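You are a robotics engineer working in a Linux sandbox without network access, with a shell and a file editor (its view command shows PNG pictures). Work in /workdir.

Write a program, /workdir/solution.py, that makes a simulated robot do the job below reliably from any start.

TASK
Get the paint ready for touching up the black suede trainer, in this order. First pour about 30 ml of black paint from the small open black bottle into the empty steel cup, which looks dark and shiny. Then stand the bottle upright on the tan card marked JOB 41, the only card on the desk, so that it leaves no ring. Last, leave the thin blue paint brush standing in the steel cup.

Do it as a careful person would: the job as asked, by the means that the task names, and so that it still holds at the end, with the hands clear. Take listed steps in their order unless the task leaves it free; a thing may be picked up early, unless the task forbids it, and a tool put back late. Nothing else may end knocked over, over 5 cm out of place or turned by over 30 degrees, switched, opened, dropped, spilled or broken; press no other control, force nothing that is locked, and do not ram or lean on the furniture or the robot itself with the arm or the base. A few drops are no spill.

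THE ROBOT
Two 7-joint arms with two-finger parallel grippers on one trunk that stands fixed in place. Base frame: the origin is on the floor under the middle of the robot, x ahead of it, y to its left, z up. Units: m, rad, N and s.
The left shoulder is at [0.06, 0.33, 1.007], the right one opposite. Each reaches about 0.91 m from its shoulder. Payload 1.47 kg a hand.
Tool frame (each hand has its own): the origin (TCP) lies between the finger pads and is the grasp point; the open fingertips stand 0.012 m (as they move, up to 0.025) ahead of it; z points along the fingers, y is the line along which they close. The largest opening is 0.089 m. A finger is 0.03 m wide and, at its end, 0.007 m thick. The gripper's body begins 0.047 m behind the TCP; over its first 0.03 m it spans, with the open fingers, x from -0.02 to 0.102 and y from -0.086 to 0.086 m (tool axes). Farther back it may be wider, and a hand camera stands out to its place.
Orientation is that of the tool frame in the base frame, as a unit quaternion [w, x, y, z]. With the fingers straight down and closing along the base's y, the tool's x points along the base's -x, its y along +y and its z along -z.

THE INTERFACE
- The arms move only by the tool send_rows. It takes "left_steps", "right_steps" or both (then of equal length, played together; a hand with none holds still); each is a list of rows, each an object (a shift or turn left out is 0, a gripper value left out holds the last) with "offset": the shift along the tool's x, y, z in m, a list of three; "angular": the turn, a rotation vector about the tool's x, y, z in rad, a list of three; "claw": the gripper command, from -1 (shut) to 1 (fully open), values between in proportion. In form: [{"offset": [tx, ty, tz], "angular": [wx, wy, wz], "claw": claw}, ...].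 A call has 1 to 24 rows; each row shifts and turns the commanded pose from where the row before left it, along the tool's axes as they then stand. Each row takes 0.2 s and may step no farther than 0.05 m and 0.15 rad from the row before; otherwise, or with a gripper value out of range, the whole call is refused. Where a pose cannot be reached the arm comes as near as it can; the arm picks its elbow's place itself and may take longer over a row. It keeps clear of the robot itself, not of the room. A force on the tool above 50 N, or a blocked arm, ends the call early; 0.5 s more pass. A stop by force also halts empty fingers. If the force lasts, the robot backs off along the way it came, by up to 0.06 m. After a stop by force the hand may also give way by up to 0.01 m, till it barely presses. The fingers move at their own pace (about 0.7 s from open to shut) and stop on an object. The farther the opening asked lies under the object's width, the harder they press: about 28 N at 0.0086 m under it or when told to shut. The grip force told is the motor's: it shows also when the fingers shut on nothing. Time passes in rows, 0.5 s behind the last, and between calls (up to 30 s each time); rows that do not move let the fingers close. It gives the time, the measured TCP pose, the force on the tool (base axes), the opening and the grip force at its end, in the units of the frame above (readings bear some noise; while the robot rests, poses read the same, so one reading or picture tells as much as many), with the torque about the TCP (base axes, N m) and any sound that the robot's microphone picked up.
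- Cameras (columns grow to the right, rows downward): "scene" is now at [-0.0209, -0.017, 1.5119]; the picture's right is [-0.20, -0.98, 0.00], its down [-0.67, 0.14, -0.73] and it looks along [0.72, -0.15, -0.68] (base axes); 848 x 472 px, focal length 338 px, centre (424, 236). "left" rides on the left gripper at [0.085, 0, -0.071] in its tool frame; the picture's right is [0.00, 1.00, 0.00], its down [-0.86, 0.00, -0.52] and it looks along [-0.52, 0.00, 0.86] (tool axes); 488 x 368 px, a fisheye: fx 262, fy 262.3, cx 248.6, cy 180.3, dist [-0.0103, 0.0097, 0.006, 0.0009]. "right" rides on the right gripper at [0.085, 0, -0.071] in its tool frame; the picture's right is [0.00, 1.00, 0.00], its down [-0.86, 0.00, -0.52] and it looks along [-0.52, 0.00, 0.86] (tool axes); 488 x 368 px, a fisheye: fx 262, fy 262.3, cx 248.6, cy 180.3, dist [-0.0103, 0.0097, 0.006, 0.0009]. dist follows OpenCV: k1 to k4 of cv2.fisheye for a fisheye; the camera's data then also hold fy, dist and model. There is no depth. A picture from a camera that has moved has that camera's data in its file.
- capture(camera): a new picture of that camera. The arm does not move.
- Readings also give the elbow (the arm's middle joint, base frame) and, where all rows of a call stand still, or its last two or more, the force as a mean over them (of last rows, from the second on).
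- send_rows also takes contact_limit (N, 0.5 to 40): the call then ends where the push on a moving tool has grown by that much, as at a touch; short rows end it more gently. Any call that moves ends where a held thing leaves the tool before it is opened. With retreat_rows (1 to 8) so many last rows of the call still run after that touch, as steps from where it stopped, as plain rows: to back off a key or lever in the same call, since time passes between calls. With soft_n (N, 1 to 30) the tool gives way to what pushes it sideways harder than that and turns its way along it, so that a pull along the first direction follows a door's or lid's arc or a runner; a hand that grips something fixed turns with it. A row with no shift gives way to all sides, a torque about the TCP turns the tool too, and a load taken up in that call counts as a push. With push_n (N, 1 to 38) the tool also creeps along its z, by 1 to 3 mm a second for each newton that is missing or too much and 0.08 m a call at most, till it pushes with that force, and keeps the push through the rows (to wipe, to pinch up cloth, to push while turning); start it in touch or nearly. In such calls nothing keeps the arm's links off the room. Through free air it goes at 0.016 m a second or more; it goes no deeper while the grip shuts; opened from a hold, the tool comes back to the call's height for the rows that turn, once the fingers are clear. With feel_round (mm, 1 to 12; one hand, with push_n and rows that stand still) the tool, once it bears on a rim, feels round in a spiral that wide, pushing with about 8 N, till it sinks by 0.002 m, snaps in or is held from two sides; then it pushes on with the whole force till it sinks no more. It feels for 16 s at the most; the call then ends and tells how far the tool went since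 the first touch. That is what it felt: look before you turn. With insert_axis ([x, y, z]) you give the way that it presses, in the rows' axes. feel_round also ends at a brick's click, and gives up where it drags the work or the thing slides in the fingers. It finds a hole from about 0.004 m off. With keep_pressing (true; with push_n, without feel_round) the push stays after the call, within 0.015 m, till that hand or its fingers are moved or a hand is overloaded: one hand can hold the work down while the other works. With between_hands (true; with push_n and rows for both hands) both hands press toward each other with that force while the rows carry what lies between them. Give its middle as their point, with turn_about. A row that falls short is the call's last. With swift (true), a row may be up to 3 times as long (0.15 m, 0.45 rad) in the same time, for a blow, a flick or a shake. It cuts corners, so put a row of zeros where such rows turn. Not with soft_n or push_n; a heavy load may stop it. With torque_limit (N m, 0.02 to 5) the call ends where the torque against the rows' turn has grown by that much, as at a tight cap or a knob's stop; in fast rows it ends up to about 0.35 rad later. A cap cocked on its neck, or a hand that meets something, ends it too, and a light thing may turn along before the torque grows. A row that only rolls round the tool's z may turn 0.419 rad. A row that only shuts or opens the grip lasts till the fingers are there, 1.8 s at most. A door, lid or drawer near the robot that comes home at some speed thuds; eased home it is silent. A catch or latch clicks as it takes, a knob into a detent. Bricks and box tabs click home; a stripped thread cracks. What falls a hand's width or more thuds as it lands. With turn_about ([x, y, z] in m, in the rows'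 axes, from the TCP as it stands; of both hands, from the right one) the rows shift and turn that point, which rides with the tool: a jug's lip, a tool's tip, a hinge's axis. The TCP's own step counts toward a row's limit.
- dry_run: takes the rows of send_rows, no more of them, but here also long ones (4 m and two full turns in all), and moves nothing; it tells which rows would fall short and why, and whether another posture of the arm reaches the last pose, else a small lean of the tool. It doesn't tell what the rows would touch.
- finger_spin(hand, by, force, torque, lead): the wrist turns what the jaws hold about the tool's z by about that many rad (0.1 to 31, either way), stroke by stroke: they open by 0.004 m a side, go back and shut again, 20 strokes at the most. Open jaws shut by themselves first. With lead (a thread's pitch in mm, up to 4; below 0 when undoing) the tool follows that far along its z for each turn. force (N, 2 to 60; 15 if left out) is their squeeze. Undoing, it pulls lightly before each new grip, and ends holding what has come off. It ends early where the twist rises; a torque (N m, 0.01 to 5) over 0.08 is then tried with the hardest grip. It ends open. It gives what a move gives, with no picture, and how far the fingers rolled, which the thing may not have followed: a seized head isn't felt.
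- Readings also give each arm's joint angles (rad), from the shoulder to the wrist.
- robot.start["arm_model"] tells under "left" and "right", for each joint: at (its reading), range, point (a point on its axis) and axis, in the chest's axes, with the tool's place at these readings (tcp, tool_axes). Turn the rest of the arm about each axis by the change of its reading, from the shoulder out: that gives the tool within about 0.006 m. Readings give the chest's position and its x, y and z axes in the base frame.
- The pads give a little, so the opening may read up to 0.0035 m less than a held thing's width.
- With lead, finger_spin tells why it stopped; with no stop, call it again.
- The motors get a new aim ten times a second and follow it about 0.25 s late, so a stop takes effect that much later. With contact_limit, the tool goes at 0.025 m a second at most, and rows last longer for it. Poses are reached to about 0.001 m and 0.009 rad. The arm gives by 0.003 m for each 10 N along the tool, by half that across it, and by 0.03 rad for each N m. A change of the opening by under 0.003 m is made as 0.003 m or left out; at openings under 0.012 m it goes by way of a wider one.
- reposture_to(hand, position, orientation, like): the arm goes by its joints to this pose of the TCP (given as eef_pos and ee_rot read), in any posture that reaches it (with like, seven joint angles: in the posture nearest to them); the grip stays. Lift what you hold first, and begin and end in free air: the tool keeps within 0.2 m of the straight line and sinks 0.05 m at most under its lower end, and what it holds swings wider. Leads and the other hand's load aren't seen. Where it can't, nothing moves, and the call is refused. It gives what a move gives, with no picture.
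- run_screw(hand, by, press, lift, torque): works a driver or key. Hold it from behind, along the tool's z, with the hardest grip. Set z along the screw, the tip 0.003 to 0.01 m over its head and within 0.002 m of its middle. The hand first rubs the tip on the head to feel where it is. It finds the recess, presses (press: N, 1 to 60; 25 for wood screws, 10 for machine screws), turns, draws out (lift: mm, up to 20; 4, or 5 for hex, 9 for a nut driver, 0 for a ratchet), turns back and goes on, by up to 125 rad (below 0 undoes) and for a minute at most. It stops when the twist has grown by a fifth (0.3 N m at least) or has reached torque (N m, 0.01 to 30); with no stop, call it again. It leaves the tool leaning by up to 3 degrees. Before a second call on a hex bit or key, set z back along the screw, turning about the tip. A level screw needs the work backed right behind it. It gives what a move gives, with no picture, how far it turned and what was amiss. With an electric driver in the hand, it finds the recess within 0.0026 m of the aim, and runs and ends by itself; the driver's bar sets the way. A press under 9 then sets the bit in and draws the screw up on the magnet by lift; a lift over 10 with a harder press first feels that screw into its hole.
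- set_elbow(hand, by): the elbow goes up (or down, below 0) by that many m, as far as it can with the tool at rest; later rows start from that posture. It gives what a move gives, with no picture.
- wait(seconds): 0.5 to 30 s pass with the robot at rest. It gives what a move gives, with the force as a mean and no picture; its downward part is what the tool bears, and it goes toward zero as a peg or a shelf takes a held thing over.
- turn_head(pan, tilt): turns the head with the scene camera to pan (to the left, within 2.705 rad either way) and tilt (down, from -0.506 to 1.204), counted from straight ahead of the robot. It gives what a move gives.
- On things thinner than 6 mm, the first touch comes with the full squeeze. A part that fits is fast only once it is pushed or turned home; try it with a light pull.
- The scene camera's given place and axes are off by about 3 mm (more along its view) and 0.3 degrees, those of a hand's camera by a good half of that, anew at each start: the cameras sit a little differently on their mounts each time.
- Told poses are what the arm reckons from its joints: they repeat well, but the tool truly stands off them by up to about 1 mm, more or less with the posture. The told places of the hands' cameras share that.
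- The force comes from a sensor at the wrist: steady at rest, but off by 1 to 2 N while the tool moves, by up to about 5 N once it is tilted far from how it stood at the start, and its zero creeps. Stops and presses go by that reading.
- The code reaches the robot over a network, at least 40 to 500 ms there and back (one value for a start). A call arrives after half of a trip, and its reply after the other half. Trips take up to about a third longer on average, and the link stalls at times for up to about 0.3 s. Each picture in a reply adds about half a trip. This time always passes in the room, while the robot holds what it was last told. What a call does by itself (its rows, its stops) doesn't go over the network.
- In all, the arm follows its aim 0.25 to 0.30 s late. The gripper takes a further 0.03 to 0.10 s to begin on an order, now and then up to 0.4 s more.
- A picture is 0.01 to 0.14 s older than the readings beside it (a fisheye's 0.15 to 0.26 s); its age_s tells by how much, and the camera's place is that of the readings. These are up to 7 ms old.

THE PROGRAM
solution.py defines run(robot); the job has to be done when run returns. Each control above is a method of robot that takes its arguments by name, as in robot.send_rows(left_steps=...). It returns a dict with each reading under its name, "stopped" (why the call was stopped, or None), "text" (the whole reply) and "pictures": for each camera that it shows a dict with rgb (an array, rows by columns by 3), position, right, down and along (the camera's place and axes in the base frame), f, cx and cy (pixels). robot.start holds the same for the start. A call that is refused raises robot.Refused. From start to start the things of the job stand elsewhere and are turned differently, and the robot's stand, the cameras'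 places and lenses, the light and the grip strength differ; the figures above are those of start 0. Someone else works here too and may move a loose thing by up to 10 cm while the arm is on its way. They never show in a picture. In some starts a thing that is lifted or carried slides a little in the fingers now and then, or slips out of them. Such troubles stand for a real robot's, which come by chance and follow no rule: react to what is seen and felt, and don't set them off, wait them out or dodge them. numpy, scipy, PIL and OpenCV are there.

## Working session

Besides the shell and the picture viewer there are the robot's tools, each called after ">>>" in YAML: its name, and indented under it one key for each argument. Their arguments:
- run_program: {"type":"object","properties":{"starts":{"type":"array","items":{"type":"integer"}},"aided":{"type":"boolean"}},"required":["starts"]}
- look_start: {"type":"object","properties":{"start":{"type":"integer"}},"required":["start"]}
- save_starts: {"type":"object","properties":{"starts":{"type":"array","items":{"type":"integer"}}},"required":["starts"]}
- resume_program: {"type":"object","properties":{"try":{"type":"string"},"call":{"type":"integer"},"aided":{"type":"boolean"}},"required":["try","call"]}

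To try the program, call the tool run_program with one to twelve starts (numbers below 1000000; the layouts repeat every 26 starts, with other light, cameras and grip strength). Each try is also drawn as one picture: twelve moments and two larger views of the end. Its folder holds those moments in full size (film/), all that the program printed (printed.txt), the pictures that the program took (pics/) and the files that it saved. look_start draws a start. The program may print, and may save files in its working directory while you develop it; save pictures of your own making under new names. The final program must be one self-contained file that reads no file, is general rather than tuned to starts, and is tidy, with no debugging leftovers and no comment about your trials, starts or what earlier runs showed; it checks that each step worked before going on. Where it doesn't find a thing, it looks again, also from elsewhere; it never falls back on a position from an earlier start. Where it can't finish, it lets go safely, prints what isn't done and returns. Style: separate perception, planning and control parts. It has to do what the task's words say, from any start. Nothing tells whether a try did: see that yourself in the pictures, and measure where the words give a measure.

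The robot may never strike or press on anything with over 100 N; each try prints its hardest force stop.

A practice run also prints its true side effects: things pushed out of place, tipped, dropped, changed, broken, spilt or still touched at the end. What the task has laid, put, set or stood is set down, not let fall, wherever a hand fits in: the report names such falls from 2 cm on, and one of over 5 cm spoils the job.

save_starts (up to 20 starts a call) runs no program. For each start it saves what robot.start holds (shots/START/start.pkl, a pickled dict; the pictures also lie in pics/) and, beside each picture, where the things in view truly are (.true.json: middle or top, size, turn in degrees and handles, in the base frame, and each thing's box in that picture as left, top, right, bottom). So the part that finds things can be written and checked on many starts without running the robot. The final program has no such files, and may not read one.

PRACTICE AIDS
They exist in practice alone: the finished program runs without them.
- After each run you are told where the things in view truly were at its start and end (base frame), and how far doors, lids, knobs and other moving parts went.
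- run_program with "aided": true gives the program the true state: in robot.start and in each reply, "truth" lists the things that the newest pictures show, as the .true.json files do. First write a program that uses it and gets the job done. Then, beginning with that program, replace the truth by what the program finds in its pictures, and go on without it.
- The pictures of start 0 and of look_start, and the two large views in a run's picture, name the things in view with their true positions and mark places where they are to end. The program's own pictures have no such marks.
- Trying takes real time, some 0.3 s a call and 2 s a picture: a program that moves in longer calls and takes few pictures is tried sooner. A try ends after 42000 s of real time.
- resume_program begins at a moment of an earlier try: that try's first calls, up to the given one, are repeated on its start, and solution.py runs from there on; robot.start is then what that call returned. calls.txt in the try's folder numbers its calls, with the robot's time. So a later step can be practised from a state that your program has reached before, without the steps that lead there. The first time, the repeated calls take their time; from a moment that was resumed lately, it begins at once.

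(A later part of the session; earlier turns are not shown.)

View /workdir/dev/m.png

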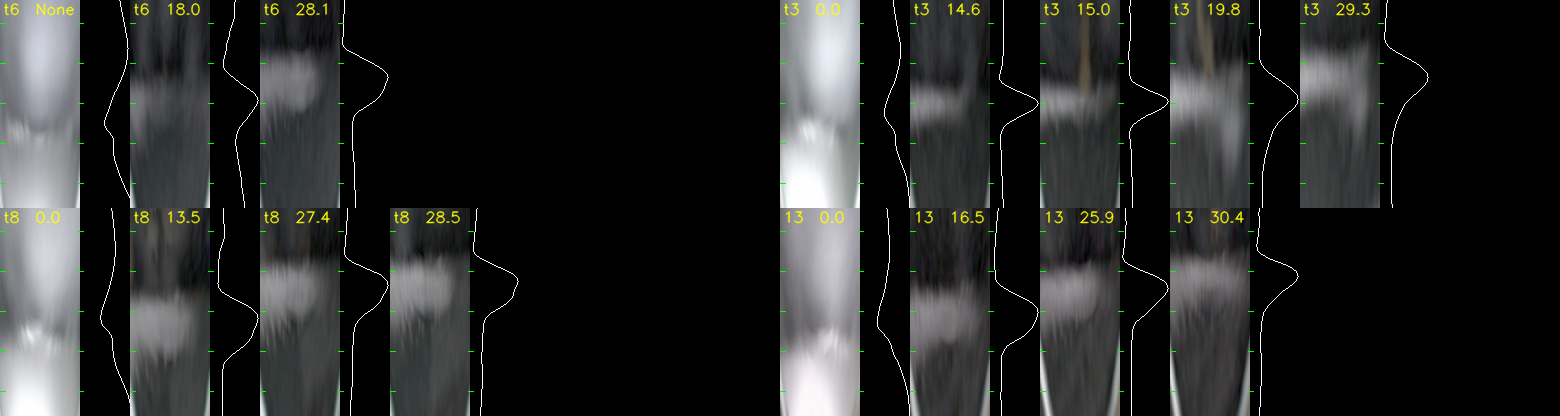

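View /workdir/runs/019_start6/film.png

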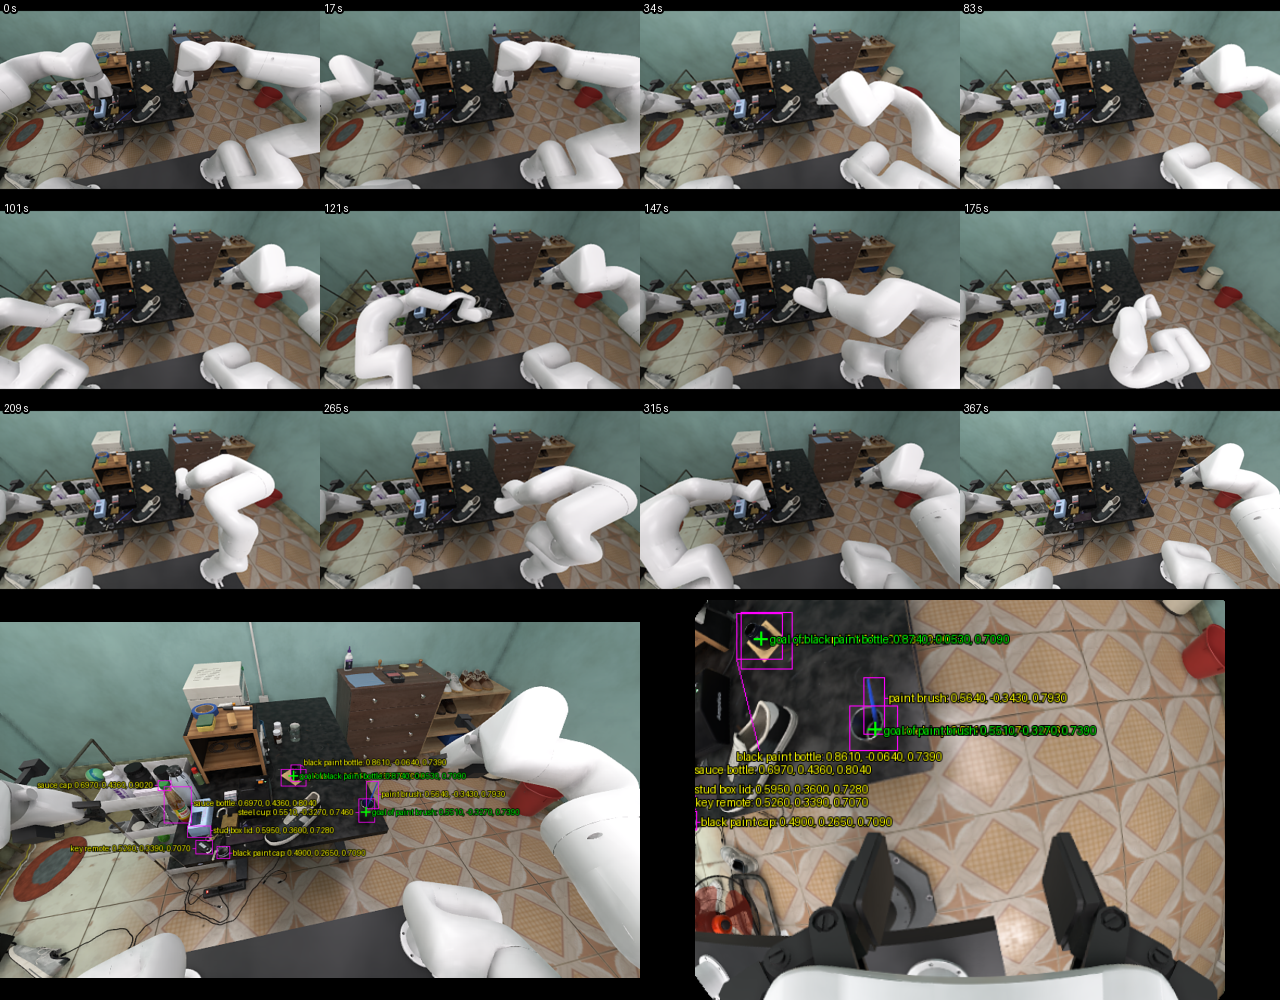

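```bash
cd /workdir && ls && wc -l src/*.py solution.py && cat dev/build.sh && ls runs | tail -30
```

```text
dev
pics
runs
shots
solution.py
src
start0
   141 src/a_head.py
   507 src/b_perception.py
   363 src/c_planning.py
   612 src/d_control.py
  1690 solution.py
  3313 total
#!/bin/bash
cd /workdir; python3 - "$@" <<'P'
import glob,sys
parts=[open(f).read().strip('\n') for f in sorted(glob.glob('src/*.py'))]+[open(f'dev/{a}.py').read() for a in sys.argv[1:]]
open('solution.py','w').write('\n\n\n'.join(parts)+'\n')
P
python3 -m py_compile solution.py && rm -rf __pycache__; wc -l solution.py
007_start23
007_start4
007_start6
008_start13
008_start15
008_start17
008_start20
008_start22
008_start23
009_start0
010_start0
010_start2
011_start0
011_start11
011_start2
011_start23
012_start0
013_start0
014_start0
015_start0
016_start11
016_start2
016_start3
016_start6
017_start3
018_start3
019_start13
019_start3
019_start6
019_start8
```

```bash
cd /workdir && cat src/a_head.py src/b_perception.py
```

```text
"""Pour 30 ml of paint into the steel cup, stand the bottle on the card, put the brush in the cup.

Three parts follow the shared sizes and geometry: perception (pictures to places and levels),
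planning (places to checked paths) and control (paths to robot calls, and the job's steps).
"""
from contextlib import suppress
from copy import copy
from dataclasses import dataclass
from functools import partial
from itertools import islice, product
from typing import Callable

import cv2
import numpy as np
from scipy import ndimage
from scipy.spatial.transform import Rotation

# ======================================================================================
# Sizes of the things and of the hand (m, ml), and shared geometry
# ======================================================================================

BOTTLE_RADIUS, BOTTLE_HEIGHT, BOTTLE_SHOULDER = 0.024, 0.074, 0.051
MOUTH_RADIUS, LIP_RADIUS = 0.015, 0.0175
CUP_RADIUS, CUP_HEIGHT, CUP_FLOOR, RIM_RADIUS = 0.027, 0.092, 0.003, 0.0263
BOTTLE_INSIDE = ((0.003, BOTTLE_SHOULDER, 0.062, BOTTLE_HEIGHT), (0.0215, 0.0215, MOUTH_RADIUS, MOUTH_RADIUS))
CUP_INSIDE = ((CUP_FLOOR, CUP_HEIGHT), (0.0227, 0.0257))
CARD_SIZE, CARD_THICKNESS = np.array([0.110, 0.075]), 0.002
BRUSH_LENGTH, HANDLE_LENGTH, BRUSH_RADIUS = 0.185, 0.144, 0.0035
MENISCUS, POURING_HEAD = 0.002, 0.004
WANTED_ML = 30.0

FULL_OPENING = 0.0888
CAMERA_AT = np.array([0.085, 0.0, -0.071])
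PINCH_AT = np.array([0.0, 0.0, 0.0215])
SIDES = {"left": 1, "right": -1}
UP = np.array([0.0, 0.0, 1.0])


class Trouble(Exception):
    """A step did not work; the text says what is wrong."""


def unit(v):
    v = np.asarray(v, float)
    return v / np.maximum(np.linalg.norm(v, axis=-1, keepdims=True), 1e-12)


def level(heading):
    """Level unit vector(s) with this heading."""
    return np.stack([np.cos(heading), np.sin(heading), np.zeros_like(heading)], -1)


def heading_of(v):
    return float(np.arctan2(v[1], v[0]))


def at_height(point, z):
    return np.array([point[0], point[1], z])


def gap(a, b):
    """Level distance between two points."""
    return float(np.hypot(a[0] - b[0], a[1] - b[1]))


def turn(vector):
    return Rotation.from_rotvec(vector).as_matrix()


def circle(count):
    return level(np.arange(count) * 2 * np.pi / count)


@dataclass
class Pose:
    """Place and axes (columns) of a tool in the base frame."""
    p: np.ndarray
    R: np.ndarray

    def world(self, local):
        return self.p + np.asarray(local) @ self.R.T

    def local(self, world):
        return (np.asarray(world) - self.p) @ self.R

    def shifted(self, by):
        return Pose(self.p + by, self.R)

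    def raised_to(self, z):
        return Pose(at_height(self.p, max(z, self.p[2])), self.R)

    def turn_to(self, other):
        """Rotation vector, in this pose's axes, that leads to the other's axes."""
        return Rotation.from_matrix(self.R.T @ other.R).as_rotvec()

    def toward(self, other, share):
        return Pose(self.p + share * (other.p - self.p), self.R @ turn(share * self.turn_to(other)))

    @staticmethod
    def holding(local, world, R):
        """The pose with axes R that brings a point riding on the tool to a place."""
        return Pose(np.asarray(world) - R @ local, R)


def aimed(heading, pitch):
    """Tool axes: fingers along heading and pitched down, closing level, the camera on top."""
    ahead = level(heading)
    z = ahead * np.cos(pitch) - UP * np.sin(pitch)
    x = ahead * np.sin(pitch) + UP * np.cos(pitch)
    return np.column_stack([x, np.cross(z, x), z])


def slices(inside):
    """Heights and radii of thin slices through a vessel, and the slices' thickness."""
    heights, thickness = np.linspace(inside[0][0], inside[0][-1], 400, retstep=True)
    return heights, np.interp(heights, *inside), thickness


def cup_holds(height):
    """The ml in the cup when it is filled to this height over the desk."""
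    heights, radii, thickness = slices(CUP_INSIDE)
    return float(np.sum(np.pi * radii ** 2, where=heights < height) * thickness * 1e6)


def bottle_keeps(tilt):
    """The most ml that stay in the bottle at this tilt; the thick paint stands a little over the lip."""
    heights, radii, thickness = slices(BOTTLE_INSIDE)
    surface = MOUTH_RADIUS - ((BOTTLE_HEIGHT - heights) * np.cos(tilt) + POURING_HEAD) / np.sin(tilt)
    dry = np.clip(surface / radii, -1, 1)
    return float(np.sum(radii ** 2 * (np.arccos(dry) - dry * np.sqrt(1 - dry ** 2))) * thickness * 1e6)


def fingertip_reach(opening):
    """How far the fingertips stand ahead of the TCP."""
    return float(np.interp(opening, [0.02, 0.048, 0.07, FULL_OPENING], [0.025, 0.023, 0.018, 0.012]))


def knuckle_span(opening):
    return 0.057 + 0.33 * opening


# ======================================================================================
# Perception
# ======================================================================================

def box_points(xs, ys, zs):
    return np.array(list(product(*(np.linspace(*span, 4) for span in (xs, ys, zs)))))


def finger_parts(opening):
    """Point sets, in tool axes, whose outlines hide the scene from the hand's own camera."""
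    half, tip = opening / 2, fingertip_reach(opening)
    parts = []
    for side in (-1, 1):
        parts.append(box_points((-0.016, 0.016), (side * (half - 0.002), side * (half + 0.012)), (-0.03, tip + 0.002)))
        parts.append(np.vstack([
            box_points((-0.016, 0.016), (side * (half - 0.002), side * (half + 0.02)), (-0.04, -0.02)),
            box_points((-0.01, 0.01), (side * 0.02, side * knuckle_span(opening)), (-0.07, -0.048))]))
    return parts


def bottle_outline(foot):
    """Points around a bottle whose foot has this pose."""
    rings = ((0.0, BOTTLE_RADIUS), (BOTTLE_SHOULDER + 0.008, BOTTLE_RADIUS), (BOTTLE_HEIGHT, LIP_RADIUS))
    return foot.world(np.vstack([(radius + 0.0015) * circle(20) + height * UP for height, radius in rings]))


class View:
    """One picture of a hand's fisheye camera, with the tool's pose at that moment."""

    def __init__(self, picture, tool):
        self.rgb = np.asarray(picture["rgb"], np.float32)
        self.tool = tool
        self.eye = np.array(picture["position"], float)
        self.axes = np.array([picture[name] for name in ("right", "down", "along")], float)
        self.focal = np.array([picture["f"], picture["fy"]])
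        self.centre = np.array([picture["cx"], picture["cy"]])
        self.dist = np.array(picture["dist"], float)
        self.shade = np.log(cv2.GaussianBlur(self.rgb.mean(2), (0, 0), 0.7) + 8)
        _, green, blue = np.moveaxis(cv2.GaussianBlur(self.rgb, (0, 0), 1.2), 2, 0) + 8
        blueness = np.log(blue / green)
        self.tones = np.dstack([self.shade, blueness - np.median(blueness[self.shade <= np.median(self.shade)])])
        self.clear = np.zeros_like(self.shade)
        cv2.circle(self.clear, tuple(int(c) for c in self.centre), int(1.07 * self.focal[0]), 1, -1)
        housing_row = int(self.centre[1] + 0.55 * self.focal[1])
        self.clear[:2] = self.clear[housing_row:] = self.clear[:, :2] = self.clear[:, -2:] = 0

    def without(self, parts):
        """The same view with the outlines of these point sets (tool axes) taken as hidden."""
        view = copy(self)
        view.clear = self.clear.copy()
        for part in parts:
            cv2.fillConvexPoly(view.clear, cv2.convexHull(self.project(self.tool.world(part)).astype(np.int32)), 0)
        return view

    def pixel_size(self, point):
        return float(np.linalg.norm(self.eye - point) / self.focal[0])

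    def _bend(self, angle):
        return 1 + np.polyval(self.dist[::-1], angle * angle) * angle * angle

    def project(self, points):
        v = (points - self.eye) @ self.axes.T
        off = np.hypot(v[..., 0], v[..., 1]) + 1e-9
        angle = np.arctan2(off, v[..., 2])
        return v[..., :2] * (angle * self._bend(angle) / off)[..., None] * self.focal + self.centre

    def rays(self, pixels):
        x = (pixels - self.centre) / self.focal
        bent = np.linalg.norm(x, axis=-1, keepdims=True) + 1e-9
        angle = bent
        for _ in range(6):
            angle = bent / self._bend(angle)
        return np.concatenate([x * np.sin(angle) / bent, np.cos(angle)], -1) @ self.axes

    def on_plane(self, pixels, z):
        """Where the rays through these pixels meet the level plane at z."""
        rays = self.rays(pixels)
        return self.eye + rays * (self.eye[2] - z) / np.maximum(-rays[..., 2:], 0.05)

    def sample(self, image, points):
        """The image's values at a 2-d array of points, and where nothing of the hand hides them."""
        pixels = self.project(points).astype(np.float32)
        return (cv2.remap(image, pixels, None, cv2.INTER_LINEAR),
                cv2.remap(self.clear, pixels, None, cv2.INTER_LINEAR) > 0.99)


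def plane_grid(low, high, z, step):
    xs, ys = np.meshgrid(np.arange(low[0], high[0], step), np.arange(low[1], high[1], step), indexing="ij")
    return np.dstack([xs, ys, np.full_like(xs, z)])


# ---- The desk and what stands on it, by stereo between overlapping views ----

def halved(view):
    return cv2.resize(np.dstack([view.shade, view.clear]), None, fx=0.5, fy=0.5, interpolation=cv2.INTER_AREA)


def stereo_points(view, partners):
    """The point seen at each pixel of the halved picture, and where that is trustworthy."""
    def local_mean(image):
        return cv2.GaussianBlur(image, (0, 0), 1.6)

    def spread(image, mean):
        return np.sqrt(np.maximum(local_mean(image * image) - mean * mean, 0) + 0.008 ** 2)

    def slopes(stride):
        us, vs = ((np.arange(n // stride) * stride + (stride - 1) / 2) * 2 + 0.5 for n in (width, height))
        rays = view.rays(np.dstack(np.meshgrid(us, vs)))
        return rays / np.maximum(-rays[..., 2:], 0.2), rays[..., 2] < -0.35

    own = halved(view)
    height, width = own.shape[:2]
    a = own[..., 0].copy()
    mean_a = local_mean(a)
    spread_a = spread(a, mean_a)
    others = [halved(partner) for partner in partners]
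    step = 0.055
    nearness = np.arange(1 / (view.eye[2] + 0.05), 1 / 0.17, step)
    coarse = slopes(4)[0]
    fit = np.zeros((len(nearness), height, width), np.float32)
    for layer, near in enumerate(nearness):
        scores = []
        for partner, image in zip(partners, others):
            pixels = ((partner.project(view.eye + coarse / near) - 0.5) / 2).astype(np.float32)
            warped = cv2.remap(image, cv2.resize(pixels, (width, height)), None, cv2.INTER_LINEAR)
            b = warped[..., 0].copy()
            mean_b = local_mean(b)
            alike = (local_mean(a * b) - mean_a * mean_b) / (spread_a * spread(b, mean_b))
            alike -= np.clip(np.abs(mean_a - mean_b) - 0.25, 0, 1)
            scores.append(np.where(warped[..., 1] > 0.99, np.maximum(alike, 0), np.float32(0.2)))
        score = (np.sum(scores, 0) - 0.7 * np.min(scores, 0)) / (len(scores) - 0.7)
        fit[layer] = 0.5 * (score + cv2.GaussianBlur(score, (0, 0), 2.5))
    best = np.clip(fit.argmax(0), 1, len(nearness) - 2)
    before, peak, after = (np.take_along_axis(fit, best[None] + k, 0)[0] for k in (-1, 0, 1))
    near = nearness[best] + step * np.clip(0.5 * (after - before) / np.maximum(2 * peak - before - after, 1e-4), -1, 1)
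    fine, downward = slopes(1)
    return view.eye + fine / near[..., None], downward & (own[..., 1] > 0.99) & (peak > 0.4)


def point_cloud(views):
    """Surface points on which at least three views agree and through which few others look."""
    maps = []
    for view in views:
        nearest = sorted(views, key=lambda other: np.linalg.norm(other.eye - view.eye))
        maps.append(stereo_points(view, nearest[1:5]))
    cloud = []
    for view, (points, good) in zip(views, maps):
        points = points[good & (points[..., 2] > 0.4)]
        agree, deny = np.zeros(len(points)), np.zeros(len(points))
        for other, (seen, known) in zip(views, maps):
            if other is not view:
                pixels = np.rint((other.project(points) - 0.5) / 2).astype(int)
                col, row = np.clip(pixels, 0, np.array(known.shape[::-1]) - 1).T
                rise = np.where(known[row, col], seen[row, col, 2] - points[:, 2], np.inf)
                agree += np.abs(rise) < 0.008
                deny += rise < -0.025
        cloud.append(points[(agree >= 2) & (agree >= deny)])
    return np.vstack(cloud)


class DeskMap:
    """The desk's height, where its top is, and how high things stand on or beside it."""
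    LOW, HIGH, CELL, LAYERS = np.array([0.05, -0.8]), np.array([1.25, 0.8]), 0.005, 80

    def __init__(self, views):
        cloud = point_cloud(views)
        cloud = cloud[((cloud[:, :2] > self.LOW) & (cloud[:, :2] < self.HIGH - self.CELL)).all(1)]
        if len(cloud) < 5000:
            raise Trouble("the desk was not seen")
        counts, edges = np.histogram(cloud[:, 2], np.arange(0.4, 1.1, 0.004))
        self.z = edges[counts.argmax()] + 0.002
        for _ in range(3):
            self.z = float(np.median(cloud[np.abs(cloud[:, 2] - self.z) < 0.006, 2]))
        self.grid = plane_grid(self.LOW + self.CELL / 2, self.HIGH, self.z, self.CELL)
        cloud = cloud[cloud[:, 2] > self.z - 0.012]
        layers = np.clip(np.rint((cloud[:, 2] - self.z) / self.CELL), 0, self.LAYERS - 1).astype(int)
        hits = np.zeros(self.grid.shape[:2] + (self.LAYERS,), np.float32)
        np.add.at(hits, (*self.cells(cloud), layers), 1)
        solid = (hits > 0) & (ndimage.uniform_filter(hits, 3, mode="constant") * 27 >= 8)
        self.seen = solid.any(2)
        top = np.where(self.seen, (self.LAYERS - 1 - solid[..., ::-1].argmax(2)) * self.CELL, 0)
        self.height = ndimage.grey_closing(top, 3)
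        self.top = self._outline()
        self.around = ndimage.uniform_filter((self.seen & (self.height < 0.03)).astype(float), 25) > 0.08

    def cells(self, points):
        index = ((points[..., :2] - self.LOW) / self.CELL).astype(int)
        return tuple(np.moveaxis(np.clip(index, 0, np.array(self.grid.shape[:2]) - 1), -1, 0))

    def _outline(self):
        """The top is the convex stretch around the connected cells seen at the desk's height."""
        labels, _ = ndimage.label(ndimage.binary_opening(self.seen & (self.height < 0.012), iterations=2))
        sizes = np.bincount(labels.ravel())
        sizes[0] = 0
        hull = cv2.convexHull(np.argwhere(labels == sizes.argmax())[:, ::-1].astype(np.int32))
        return cv2.fillConvexPoly(np.zeros(self.seen.shape, np.uint8), hull, 1) > 0


# ---- The cup's rim and the bottle's mouth ----

@dataclass(frozen=True)
class Ring:
    """A round opening, with the score from which it counts as found.

    likeness(at, width) tells from -1 to 1 how much spots look like its edge;
    at(d) gives the shade and the blueness d farther out, and width is that of the picture's blur."""
    radius: float
    height: float
    likeness: Callable
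    sure: float


def bright_line(at, width):
< truncated 5 characters >nner, middle, outer = at(-width)[0], at(0.0)[0], at(width)[0]
    return np.tanh((middle - 0.65 * np.maximum(inner, outer) - 0.35 * np.minimum(inner, outer)) / 0.15)


def navy_lip(at, width):
    """A dark, bluish lip around a hole that is black, or bright where the paint mirrors a lamp."""
    edge = at(width)[0] - at(-width)[0]
    lip, hole = at(0.002 + width / 2), at(-0.003 - width / 2)
    likeness = 0.45 * np.tanh(np.maximum(edge, -0.25 * edge) / 0.5) + 0.55 * np.tanh((lip[1] - hole[1]) / 0.08)
    return likeness * np.clip((np.log(130.0) - lip[0]) / 0.5, 0, 1)


def dark_hole(at, width):
    """A black hole in something dark, the more so if that is bluish."""
    inner, outer = at(-width), at(width)
    return (np.tanh((outer[0] - inner[0]) / (0.25 if width > 0.002 else 0.8))
            * np.clip((np.log(110.0) - inner[0]) / 0.6, 0, 1) * np.minimum(0.75 + 0.5 * np.tanh(outer[1] / 0.1), 1))


CUP_RIM = Ring(RIM_RADIUS, CUP_HEIGHT, bright_line, 0.42)
BOTTLE_MOUTH = Ring(MOUTH_RADIUS, BOTTLE_HEIGHT, navy_lip, 0.56)
MOUTH_EDGE = Ring(MOUTH_RADIUS, BOTTLE_HEIGHT, dark_hole, 0.2)


def ring_scores(view, ring, grid, step):
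    """For each cell of a flat grid, how well the ring fits around it, and whether that shows."""
    def moved(image, by):
        shift = np.float32([[1, 0, by[1] / step], [0, 1, by[0] / step]])
        return cv2.warpAffine(image, shift, image.shape[::-1], flags=cv2.INTER_LINEAR | cv2.WARP_INVERSE_MAP)

    tones, clear = view.sample(view.tones, grid)
    tones, clear = cv2.split(tones), ndimage.minimum_filter(clear, 5).astype(np.float32)
    width = float(np.clip(2 * view.pixel_size(grid.mean((0, 1))), 0.0015, 0.0035))
    total, count = 0, 0
    directions = circle(20)
    for out in directions:
        shown = moved(clear, out * ring.radius)
        total = total + shown * ring.likeness(lambda d: [moved(tone, out * (ring.radius + d)) for tone in tones], width)
        count = count + shown
    return total / np.maximum(count, 0.8 * len(directions)), count > 0.7 * len(directions)


def search_ring(views, ring, desk, near=None, within=0.13):
    """The likeliest centres of the ring over the desk, best first, each with its score."""
    step = 0.002 if near is None else 0.001
    low, high = (desk.LOW, desk.HIGH) if near is None else (near[:2] - within - 0.04, near[:2] + within + 0.04)
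    grid = plane_grid(low, high, desk.z + ring.height, step)
    total, count = 0, 0
    for view in views:
        score, shown = ring_scores(view, ring, grid, step)
        shown &= np.linalg.norm(grid[..., :2] - view.eye[:2], axis=2) < 1.2 * (view.eye[2] - grid[..., 2])
        total = total + shown * (ndimage.maximum_filter(score, 3) if len(views) > 1 else score)
        count = count + shown
    score = total / (count + (0.1 if len(views) == 1 else 1.0))
    score *= desk.around[desk.cells(grid)] if near is None else np.linalg.norm(grid[..., :2] - near[:2], axis=2) < within
    score = cv2.GaussianBlur(score, (0, 0), 0.5)
    peaks = np.argwhere((score == ndimage.maximum_filter(score, int(0.03 / step))) & (score > 0.2))
    return sorted(((grid[i, j], float(score[i, j])) for i, j in peaks), key=lambda peak: -peak[1])[:4]


def best_circle(votes, shifts, changes):
    """The circle with the most votes, as shift, change of radius and mean vote; all in table steps.

    votes holds a row for each spoke of a circle, along it from the inside out, the circle in the middle."""
    spokes = circle(len(votes))[:, :2]
    trials = np.array(list(product(shifts, shifts, changes)))
    along = np.rint(trials[:, :2] @ spokes.T + trials[:, 2:] + votes.shape[1] // 2).astype(int)
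    scores = votes[np.arange(len(votes)), np.clip(along, 0, votes.shape[1] - 1)].mean(1)
    weights = np.maximum(scores - 0.96 * scores.max(), 0) + 1e-12
    best = weights @ trials / weights.sum()
    return best[:2], best[2], float(scores.max())


def fit_ring(view, ring, centre, axes=np.eye(3), slack=0.0015):
    """The ring's exact centre and radius in its plane, and its score there."""
    step, spokes = 0.0002, circle(60) @ axes.T
    radii = ring.radius + step * np.arange(-50, 51)
    width = 1.7 * view.pixel_size(centre)

    def at(d):
        return np.moveaxis(view.sample(view.tones, centre + spokes[:, None] * (radii + d)[:, None])[0], 2, 0)

    shown = view.sample(view.shade, centre + spokes[:, None] * radii[:, None])[1]
    reach = int(slack / step)
    shift, change, score = best_circle(ring.likeness(at, width) * shown, range(-12, 13), range(-reach, reach + 1))
    return centre + step * axes[:, :2] @ shift, ring.radius + step * change, score / max(shown[:, 50].mean(), 0.8)


def find_ring(view, ring, desk, near, within=0.13):
    """The foot of the thing with this ring, from one near view; None where it does not show."""
    fits = [fit_ring(view, ring, centre) for centre, _ in search_ring([view], ring, desk, near, within)]
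    centre, _, score = max(fits, key=lambda fit: fit[2], default=(None, None, 0))
    return at_height(centre, desk.z) if score > ring.sure else None


def refit_bottle(view, held, lever=0.065):
    """The pose of the bottle's foot between the fingers, from where its mouth shows; or None.

    A mouth that has moved across the bottle's axis has swung about a point that lever below it."""
    pinch, spokes = np.array([0.0, 1.0, 0.0]), circle(32)
    stages = [(0.0013, np.arange(-26, 27, 2), (-2, 0, 2), np.arange(-27, 7, 3)),
              (0.0008, np.linspace(-3, 3, 9), np.linspace(-2, 2, 9), np.linspace(-4, 4, 9)),
              (0.0006, np.linspace(-0.6, 0.6, 7), np.linspace(-0.6, 0.6, 7), np.linspace(-2, 2, 9))]
    for width, *millimetres in stages:
        shifts = np.array(list(product(*millimetres))) / 1000
        axis = held.R[:, 2]
        mouths = held.world(BOTTLE_HEIGHT * UP) + shifts @ np.array([np.cross(pinch, axis), pinch, axis])
        axes = turn(shifts[:, :1] / lever * pinch) @ held.R

        def edge(d):
            return view.tool.world(mouths[:, None] + (MOUTH_RADIUS + d) * spokes @ axes.swapaxes(1, 2))

        def at(d):
            return np.moveaxis(view.sample(view.tones, edge(d))[0], 2, 0)

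        shown = view.sample(view.shade, edge(0.0))[1]
        likeness = dark_hole(at, width) + np.tanh((at(width)[1] - at(-width)[1]) / 0.12)
        scores = (likeness * shown).sum(1) / np.maximum(shown.sum(1), 0.5 * len(spokes))
        held = Pose.holding(BOTTLE_HEIGHT * UP, mouths[scores.argmax()], axes[scores.argmax()])
    return held if scores.max() > 0.65 else None


def mouth_shift(one, other):
    """How far the bottle's mouth lies apart between two poses of its foot."""
    return float(np.linalg.norm(one.world(BOTTLE_HEIGHT * UP) - other.world(BOTTLE_HEIGHT * UP)))


def paint_in_cup(view, cup):
    """The ml in the cup, read where the bright edge of the paint or the bare floor ends at the far wall; or None."""
    heights = np.arange(-0.006, 0.045, 0.00025)
    far = level(heading_of(cup - view.eye) + np.linspace(-0.6, 0.6, 41))
    wall = cup + heights[:, None, None] * UP + np.interp(heights, *CUP_INSIDE)[:, None, None] * far
    light, shown = view.sample(view.rgb.mean(2), wall)
    shown &= np.linalg.norm(view.on_plane(view.project(wall), cup[2] + CUP_HEIGHT)[..., :2] - cup[:2], axis=2) < RIM_RADIUS - 0.002
    rows = shown.mean(1) > 0.4
    if rows.sum() < 100:
        return None
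    heights, light = heights[rows], ndimage.gaussian_filter1d((light * shown).sum(1)[rows] / shown.sum(1)[rows], 2)
    band = int(np.argmax(light > 0.8 * light.max()))
    dark = light[band:band + 60].min()
    if dark > 0.7 * light.max():
        return None
    edge = band + np.argmax(light[band:] < (light.max() + dark) / 2)
    return cup_holds(heights[edge] - MENISCUS)


# ---- The card ----

@dataclass
class Card:
    centre: np.ndarray
    heading: float

    def margin(self, points):
        """How far points lie inside the card's nearest edge."""
        sides = level(np.array([self.heading, self.heading + np.pi / 2]))
        return np.min(CARD_SIZE / 2 - np.abs((points - self.centre) @ sides.T), -1)

    def leeway(self):
        """How far along the card the bottle may stand from its middle."""
        return (CARD_SIZE[0] / 2 - BOTTLE_RADIUS - 0.012) * level(self.heading)


def tan_evidence(view, grid):
    """1 at cells that look tan, -1 at those that do not, 0 at hidden ones."""
    colour, clear = view.sample(cv2.GaussianBlur(view.rgb, (0, 0), 0.8), grid)
    red, green, blue = np.moveaxis(colour, 2, 0)
    tan = (red > 60) & (red > 1.2 * blue) & (green > 1.05 * blue) & (red > 0.98 * green) & (red < 1.4 * green)
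    return clear * np.where(tan, 1, -1).astype(np.float32)


def find_card(views, desk, near=None, within=0.13):
    """The card-sized tan rectangle with no tan around it; None if there is none."""
    step, border = 0.002, 0.012
    low, high = (desk.LOW, desk.HIGH) if near is None else (near[:2] - within - 0.08, near[:2] + within + 0.08)
    grid = plane_grid(low, high, desk.z + CARD_THICKNESS, step)
    seen = np.array([tan_evidence(view, grid) for view in views])
    evidence = seen.sum(0) / np.maximum(np.abs(seen).sum(0), 1)
    offsets = plane_grid([-0.09] * 2, [0.091] * 2, 0.0, step)
    allowed = desk.around[desk.cells(grid)] if near is None else np.linalg.norm(grid[..., :2] - near[:2], axis=2) < within
    best = (-np.inf,)
    for heading in np.radians(np.arange(0, 180, 3.0)):
        margin = Card(np.zeros(3), heading).margin(offsets)
        inside, outside = margin >= 0, (margin < 0) & (margin > -border)
        pattern = (inside / inside.sum() - outside / outside.sum()).astype(np.float32)
        score = cv2.filter2D(evidence, -1, pattern, borderType=cv2.BORDER_CONSTANT) * allowed
        if score.max() > best[0]:
            best = score.max(), Card(grid[np.unravel_index(score.argmax(), score.shape)], heading)
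    margin = best[1].margin(grid)
    inside, outside = evidence[margin > 0.003], evidence[(margin < -0.005) & (margin > -0.02)]
    shown = np.mean(inside != 0) > 0.2 and np.mean(outside != 0) > 0.2
    return best[1] if shown and np.mean(inside[inside != 0]) > 0.45 and np.mean(outside[outside != 0]) < -0.5 else None


def card_has_moved(view, card):
    """Whether what little shows of the desk around the hand speaks against the card lying there."""
    grid = plane_grid(card.centre - 0.09, card.centre + 0.09, card.centre[2], 0.002)
    evidence, margin = tan_evidence(view, grid), card.margin(grid)
    inside, outside = evidence[margin > 0.004], evidence[margin < -0.008]
    return inside.sum() < -20 or np.sum(outside > 0) > 60


# ---- The brush ----

@dataclass
class Brush:
    """The brush's line: the end of its handle and the way from there to its bristles."""
    butt: np.ndarray
    way: np.ndarray

    def at(self, distance):
        return self.butt + distance * self.way

    def seen_from(self, tool):
        return Brush(tool.local(self.butt), self.way @ tool.R)


def blue_mask(view):
    red, green, blue = np.moveaxis(cv2.GaussianBlur(view.rgb, (0, 0), 0.6), 2, 0)
    return (blue > 1.45 * red + 6) & (blue > 1.25 * green + 6) & (blue > 45) & (view.clear > 0)


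def blue_strokes(view):
    """The pixels of each connected blue patch."""
    mask = blue_mask(view)
    count, labels = cv2.connectedComponents(cv2.dilate(mask.astype(np.uint8), np.ones((3, 3), np.uint8)))
    patches = (np.argwhere((labels == k) & mask)[:, ::-1].astype(float) for k in range(1, count))
    return [patch for patch in patches if len(patch) > 25]


def brushes_in(view, z):
    """Thin blue handles at height z; the bright ferrule tells which end has the bristles."""
    found = []
    for pixels in blue_strokes(view):
        points = view.on_plane(pixels, z)
        middle = points.mean(0)
        _, spread, axes = np.linalg.svd(points - middle, full_matrices=False)
        way = unit(at_height(axes[0], 0.0))
        start, end = np.percentile((points - middle) @ way, [0.3, 99.7])
        if not 0.1 < end - start < HANDLE_LENGTH + 0.025 or spread[1] / np.sqrt(len(points)) > 0.004:
            continue
        beyond = np.arange(0.006, 0.03, 0.002)[None, :, None] * np.array([-1, 1])[:, None, None]
        shade, shown = view.sample(view.shade, middle + (np.array([start, end])[:, None, None] + beyond) * way)
        ends = np.median(shade, 1)
        if shown.all() and abs(ends[1] - ends[0]) > 0.2:
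            way, end = (way, end) if ends[1] > ends[0] else (-way, -start)
            found.append(Brush(middle + (end - HANDLE_LENGTH) * way, way))
    return found


def find_brush(views, z):
    """The sighting in the middle of the largest group of near ones; None if there is none."""
    found = [brush for view in views for brush in brushes_in(view, z)]
    return max(found, key=lambda one: sum(max(0, 0.02 - gap(one.butt, other.butt)) for other in found), default=None)


def refit_brush(view, brush):
    """The lying brush, corrected sideways and in heading from what shows of its handle; or None."""
    points = view.on_plane(np.argwhere(blue_mask(view))[:, ::-1].astype(float), brush.butt[2]) - brush.butt
    across = np.cross(UP, brush.way)
    along, aside = points @ brush.way, points @ across
    near = (along > -0.01) & (along < HANDLE_LENGTH + 0.01) & (np.abs(aside) < 0.014)
    if near.sum() < 150 or np.ptp(along[near]) < 0.04:
        return None
    slope, shift = np.polyfit(along[near], aside[near], 1)
    return Brush(brush.butt + shift * across, unit(brush.way + slope * across))


def pinched_brush(view):
    """The brush between the fingertips in the tool's axes, from where its handle's ends show; or None."""
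    angles = np.radians(np.arange(-20, 70, 0.1))
    rays = np.column_stack([-np.sin(angles), np.zeros_like(angles), np.cos(angles)])
    strip = CAMERA_AT + 0.1 * rays + np.linspace(-0.002, 0.002, 9)[:, None, None] * np.array([0.0, 1.0, 0.0])
    red, green, blue = view.sample(cv2.GaussianBlur(view.rgb, (0, 0), 0.8), view.tool.world(strip))[0].mean(0).T + 6
    handle = blue > 1.35 * np.maximum(red, green)
    fingertips = np.searchsorted(angles, np.radians(34))
    if not handle[fingertips] or handle[:fingertips].all() or handle[-1]:
        return None
    ends = rays[[np.flatnonzero(~handle[:fingertips])[-1], np.flatnonzero(handle)[-1]]]
    for swing in np.radians(np.arange(-25, 25, 0.25)):
        way, normal = np.array([[-np.cos(swing), 0.0, np.sin(swing)], [np.sin(swing), 0.0, np.cos(swing)]])
        butt, ferrule = CAMERA_AT + ends * ((PINCH_AT - CAMERA_AT) @ normal / (ends @ normal))[:, None]
        if abs((ferrule - butt) @ way - HANDLE_LENGTH - 0.001) < 0.001:
            return Brush(butt, way)
    return None


def brush_stands_in(view, cup):
    """Whether a blue handle rises out of the cup's mouth."""
    for pixels in blue_strokes(view):
        aside = np.linalg.norm(view.on_plane(pixels, cup[2] + CUP_HEIGHT)[:, :2] - cup[:2], axis=1)
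        if np.sum(aside < RIM_RADIUS - 0.003) >= 8:
            return True
    return False
```

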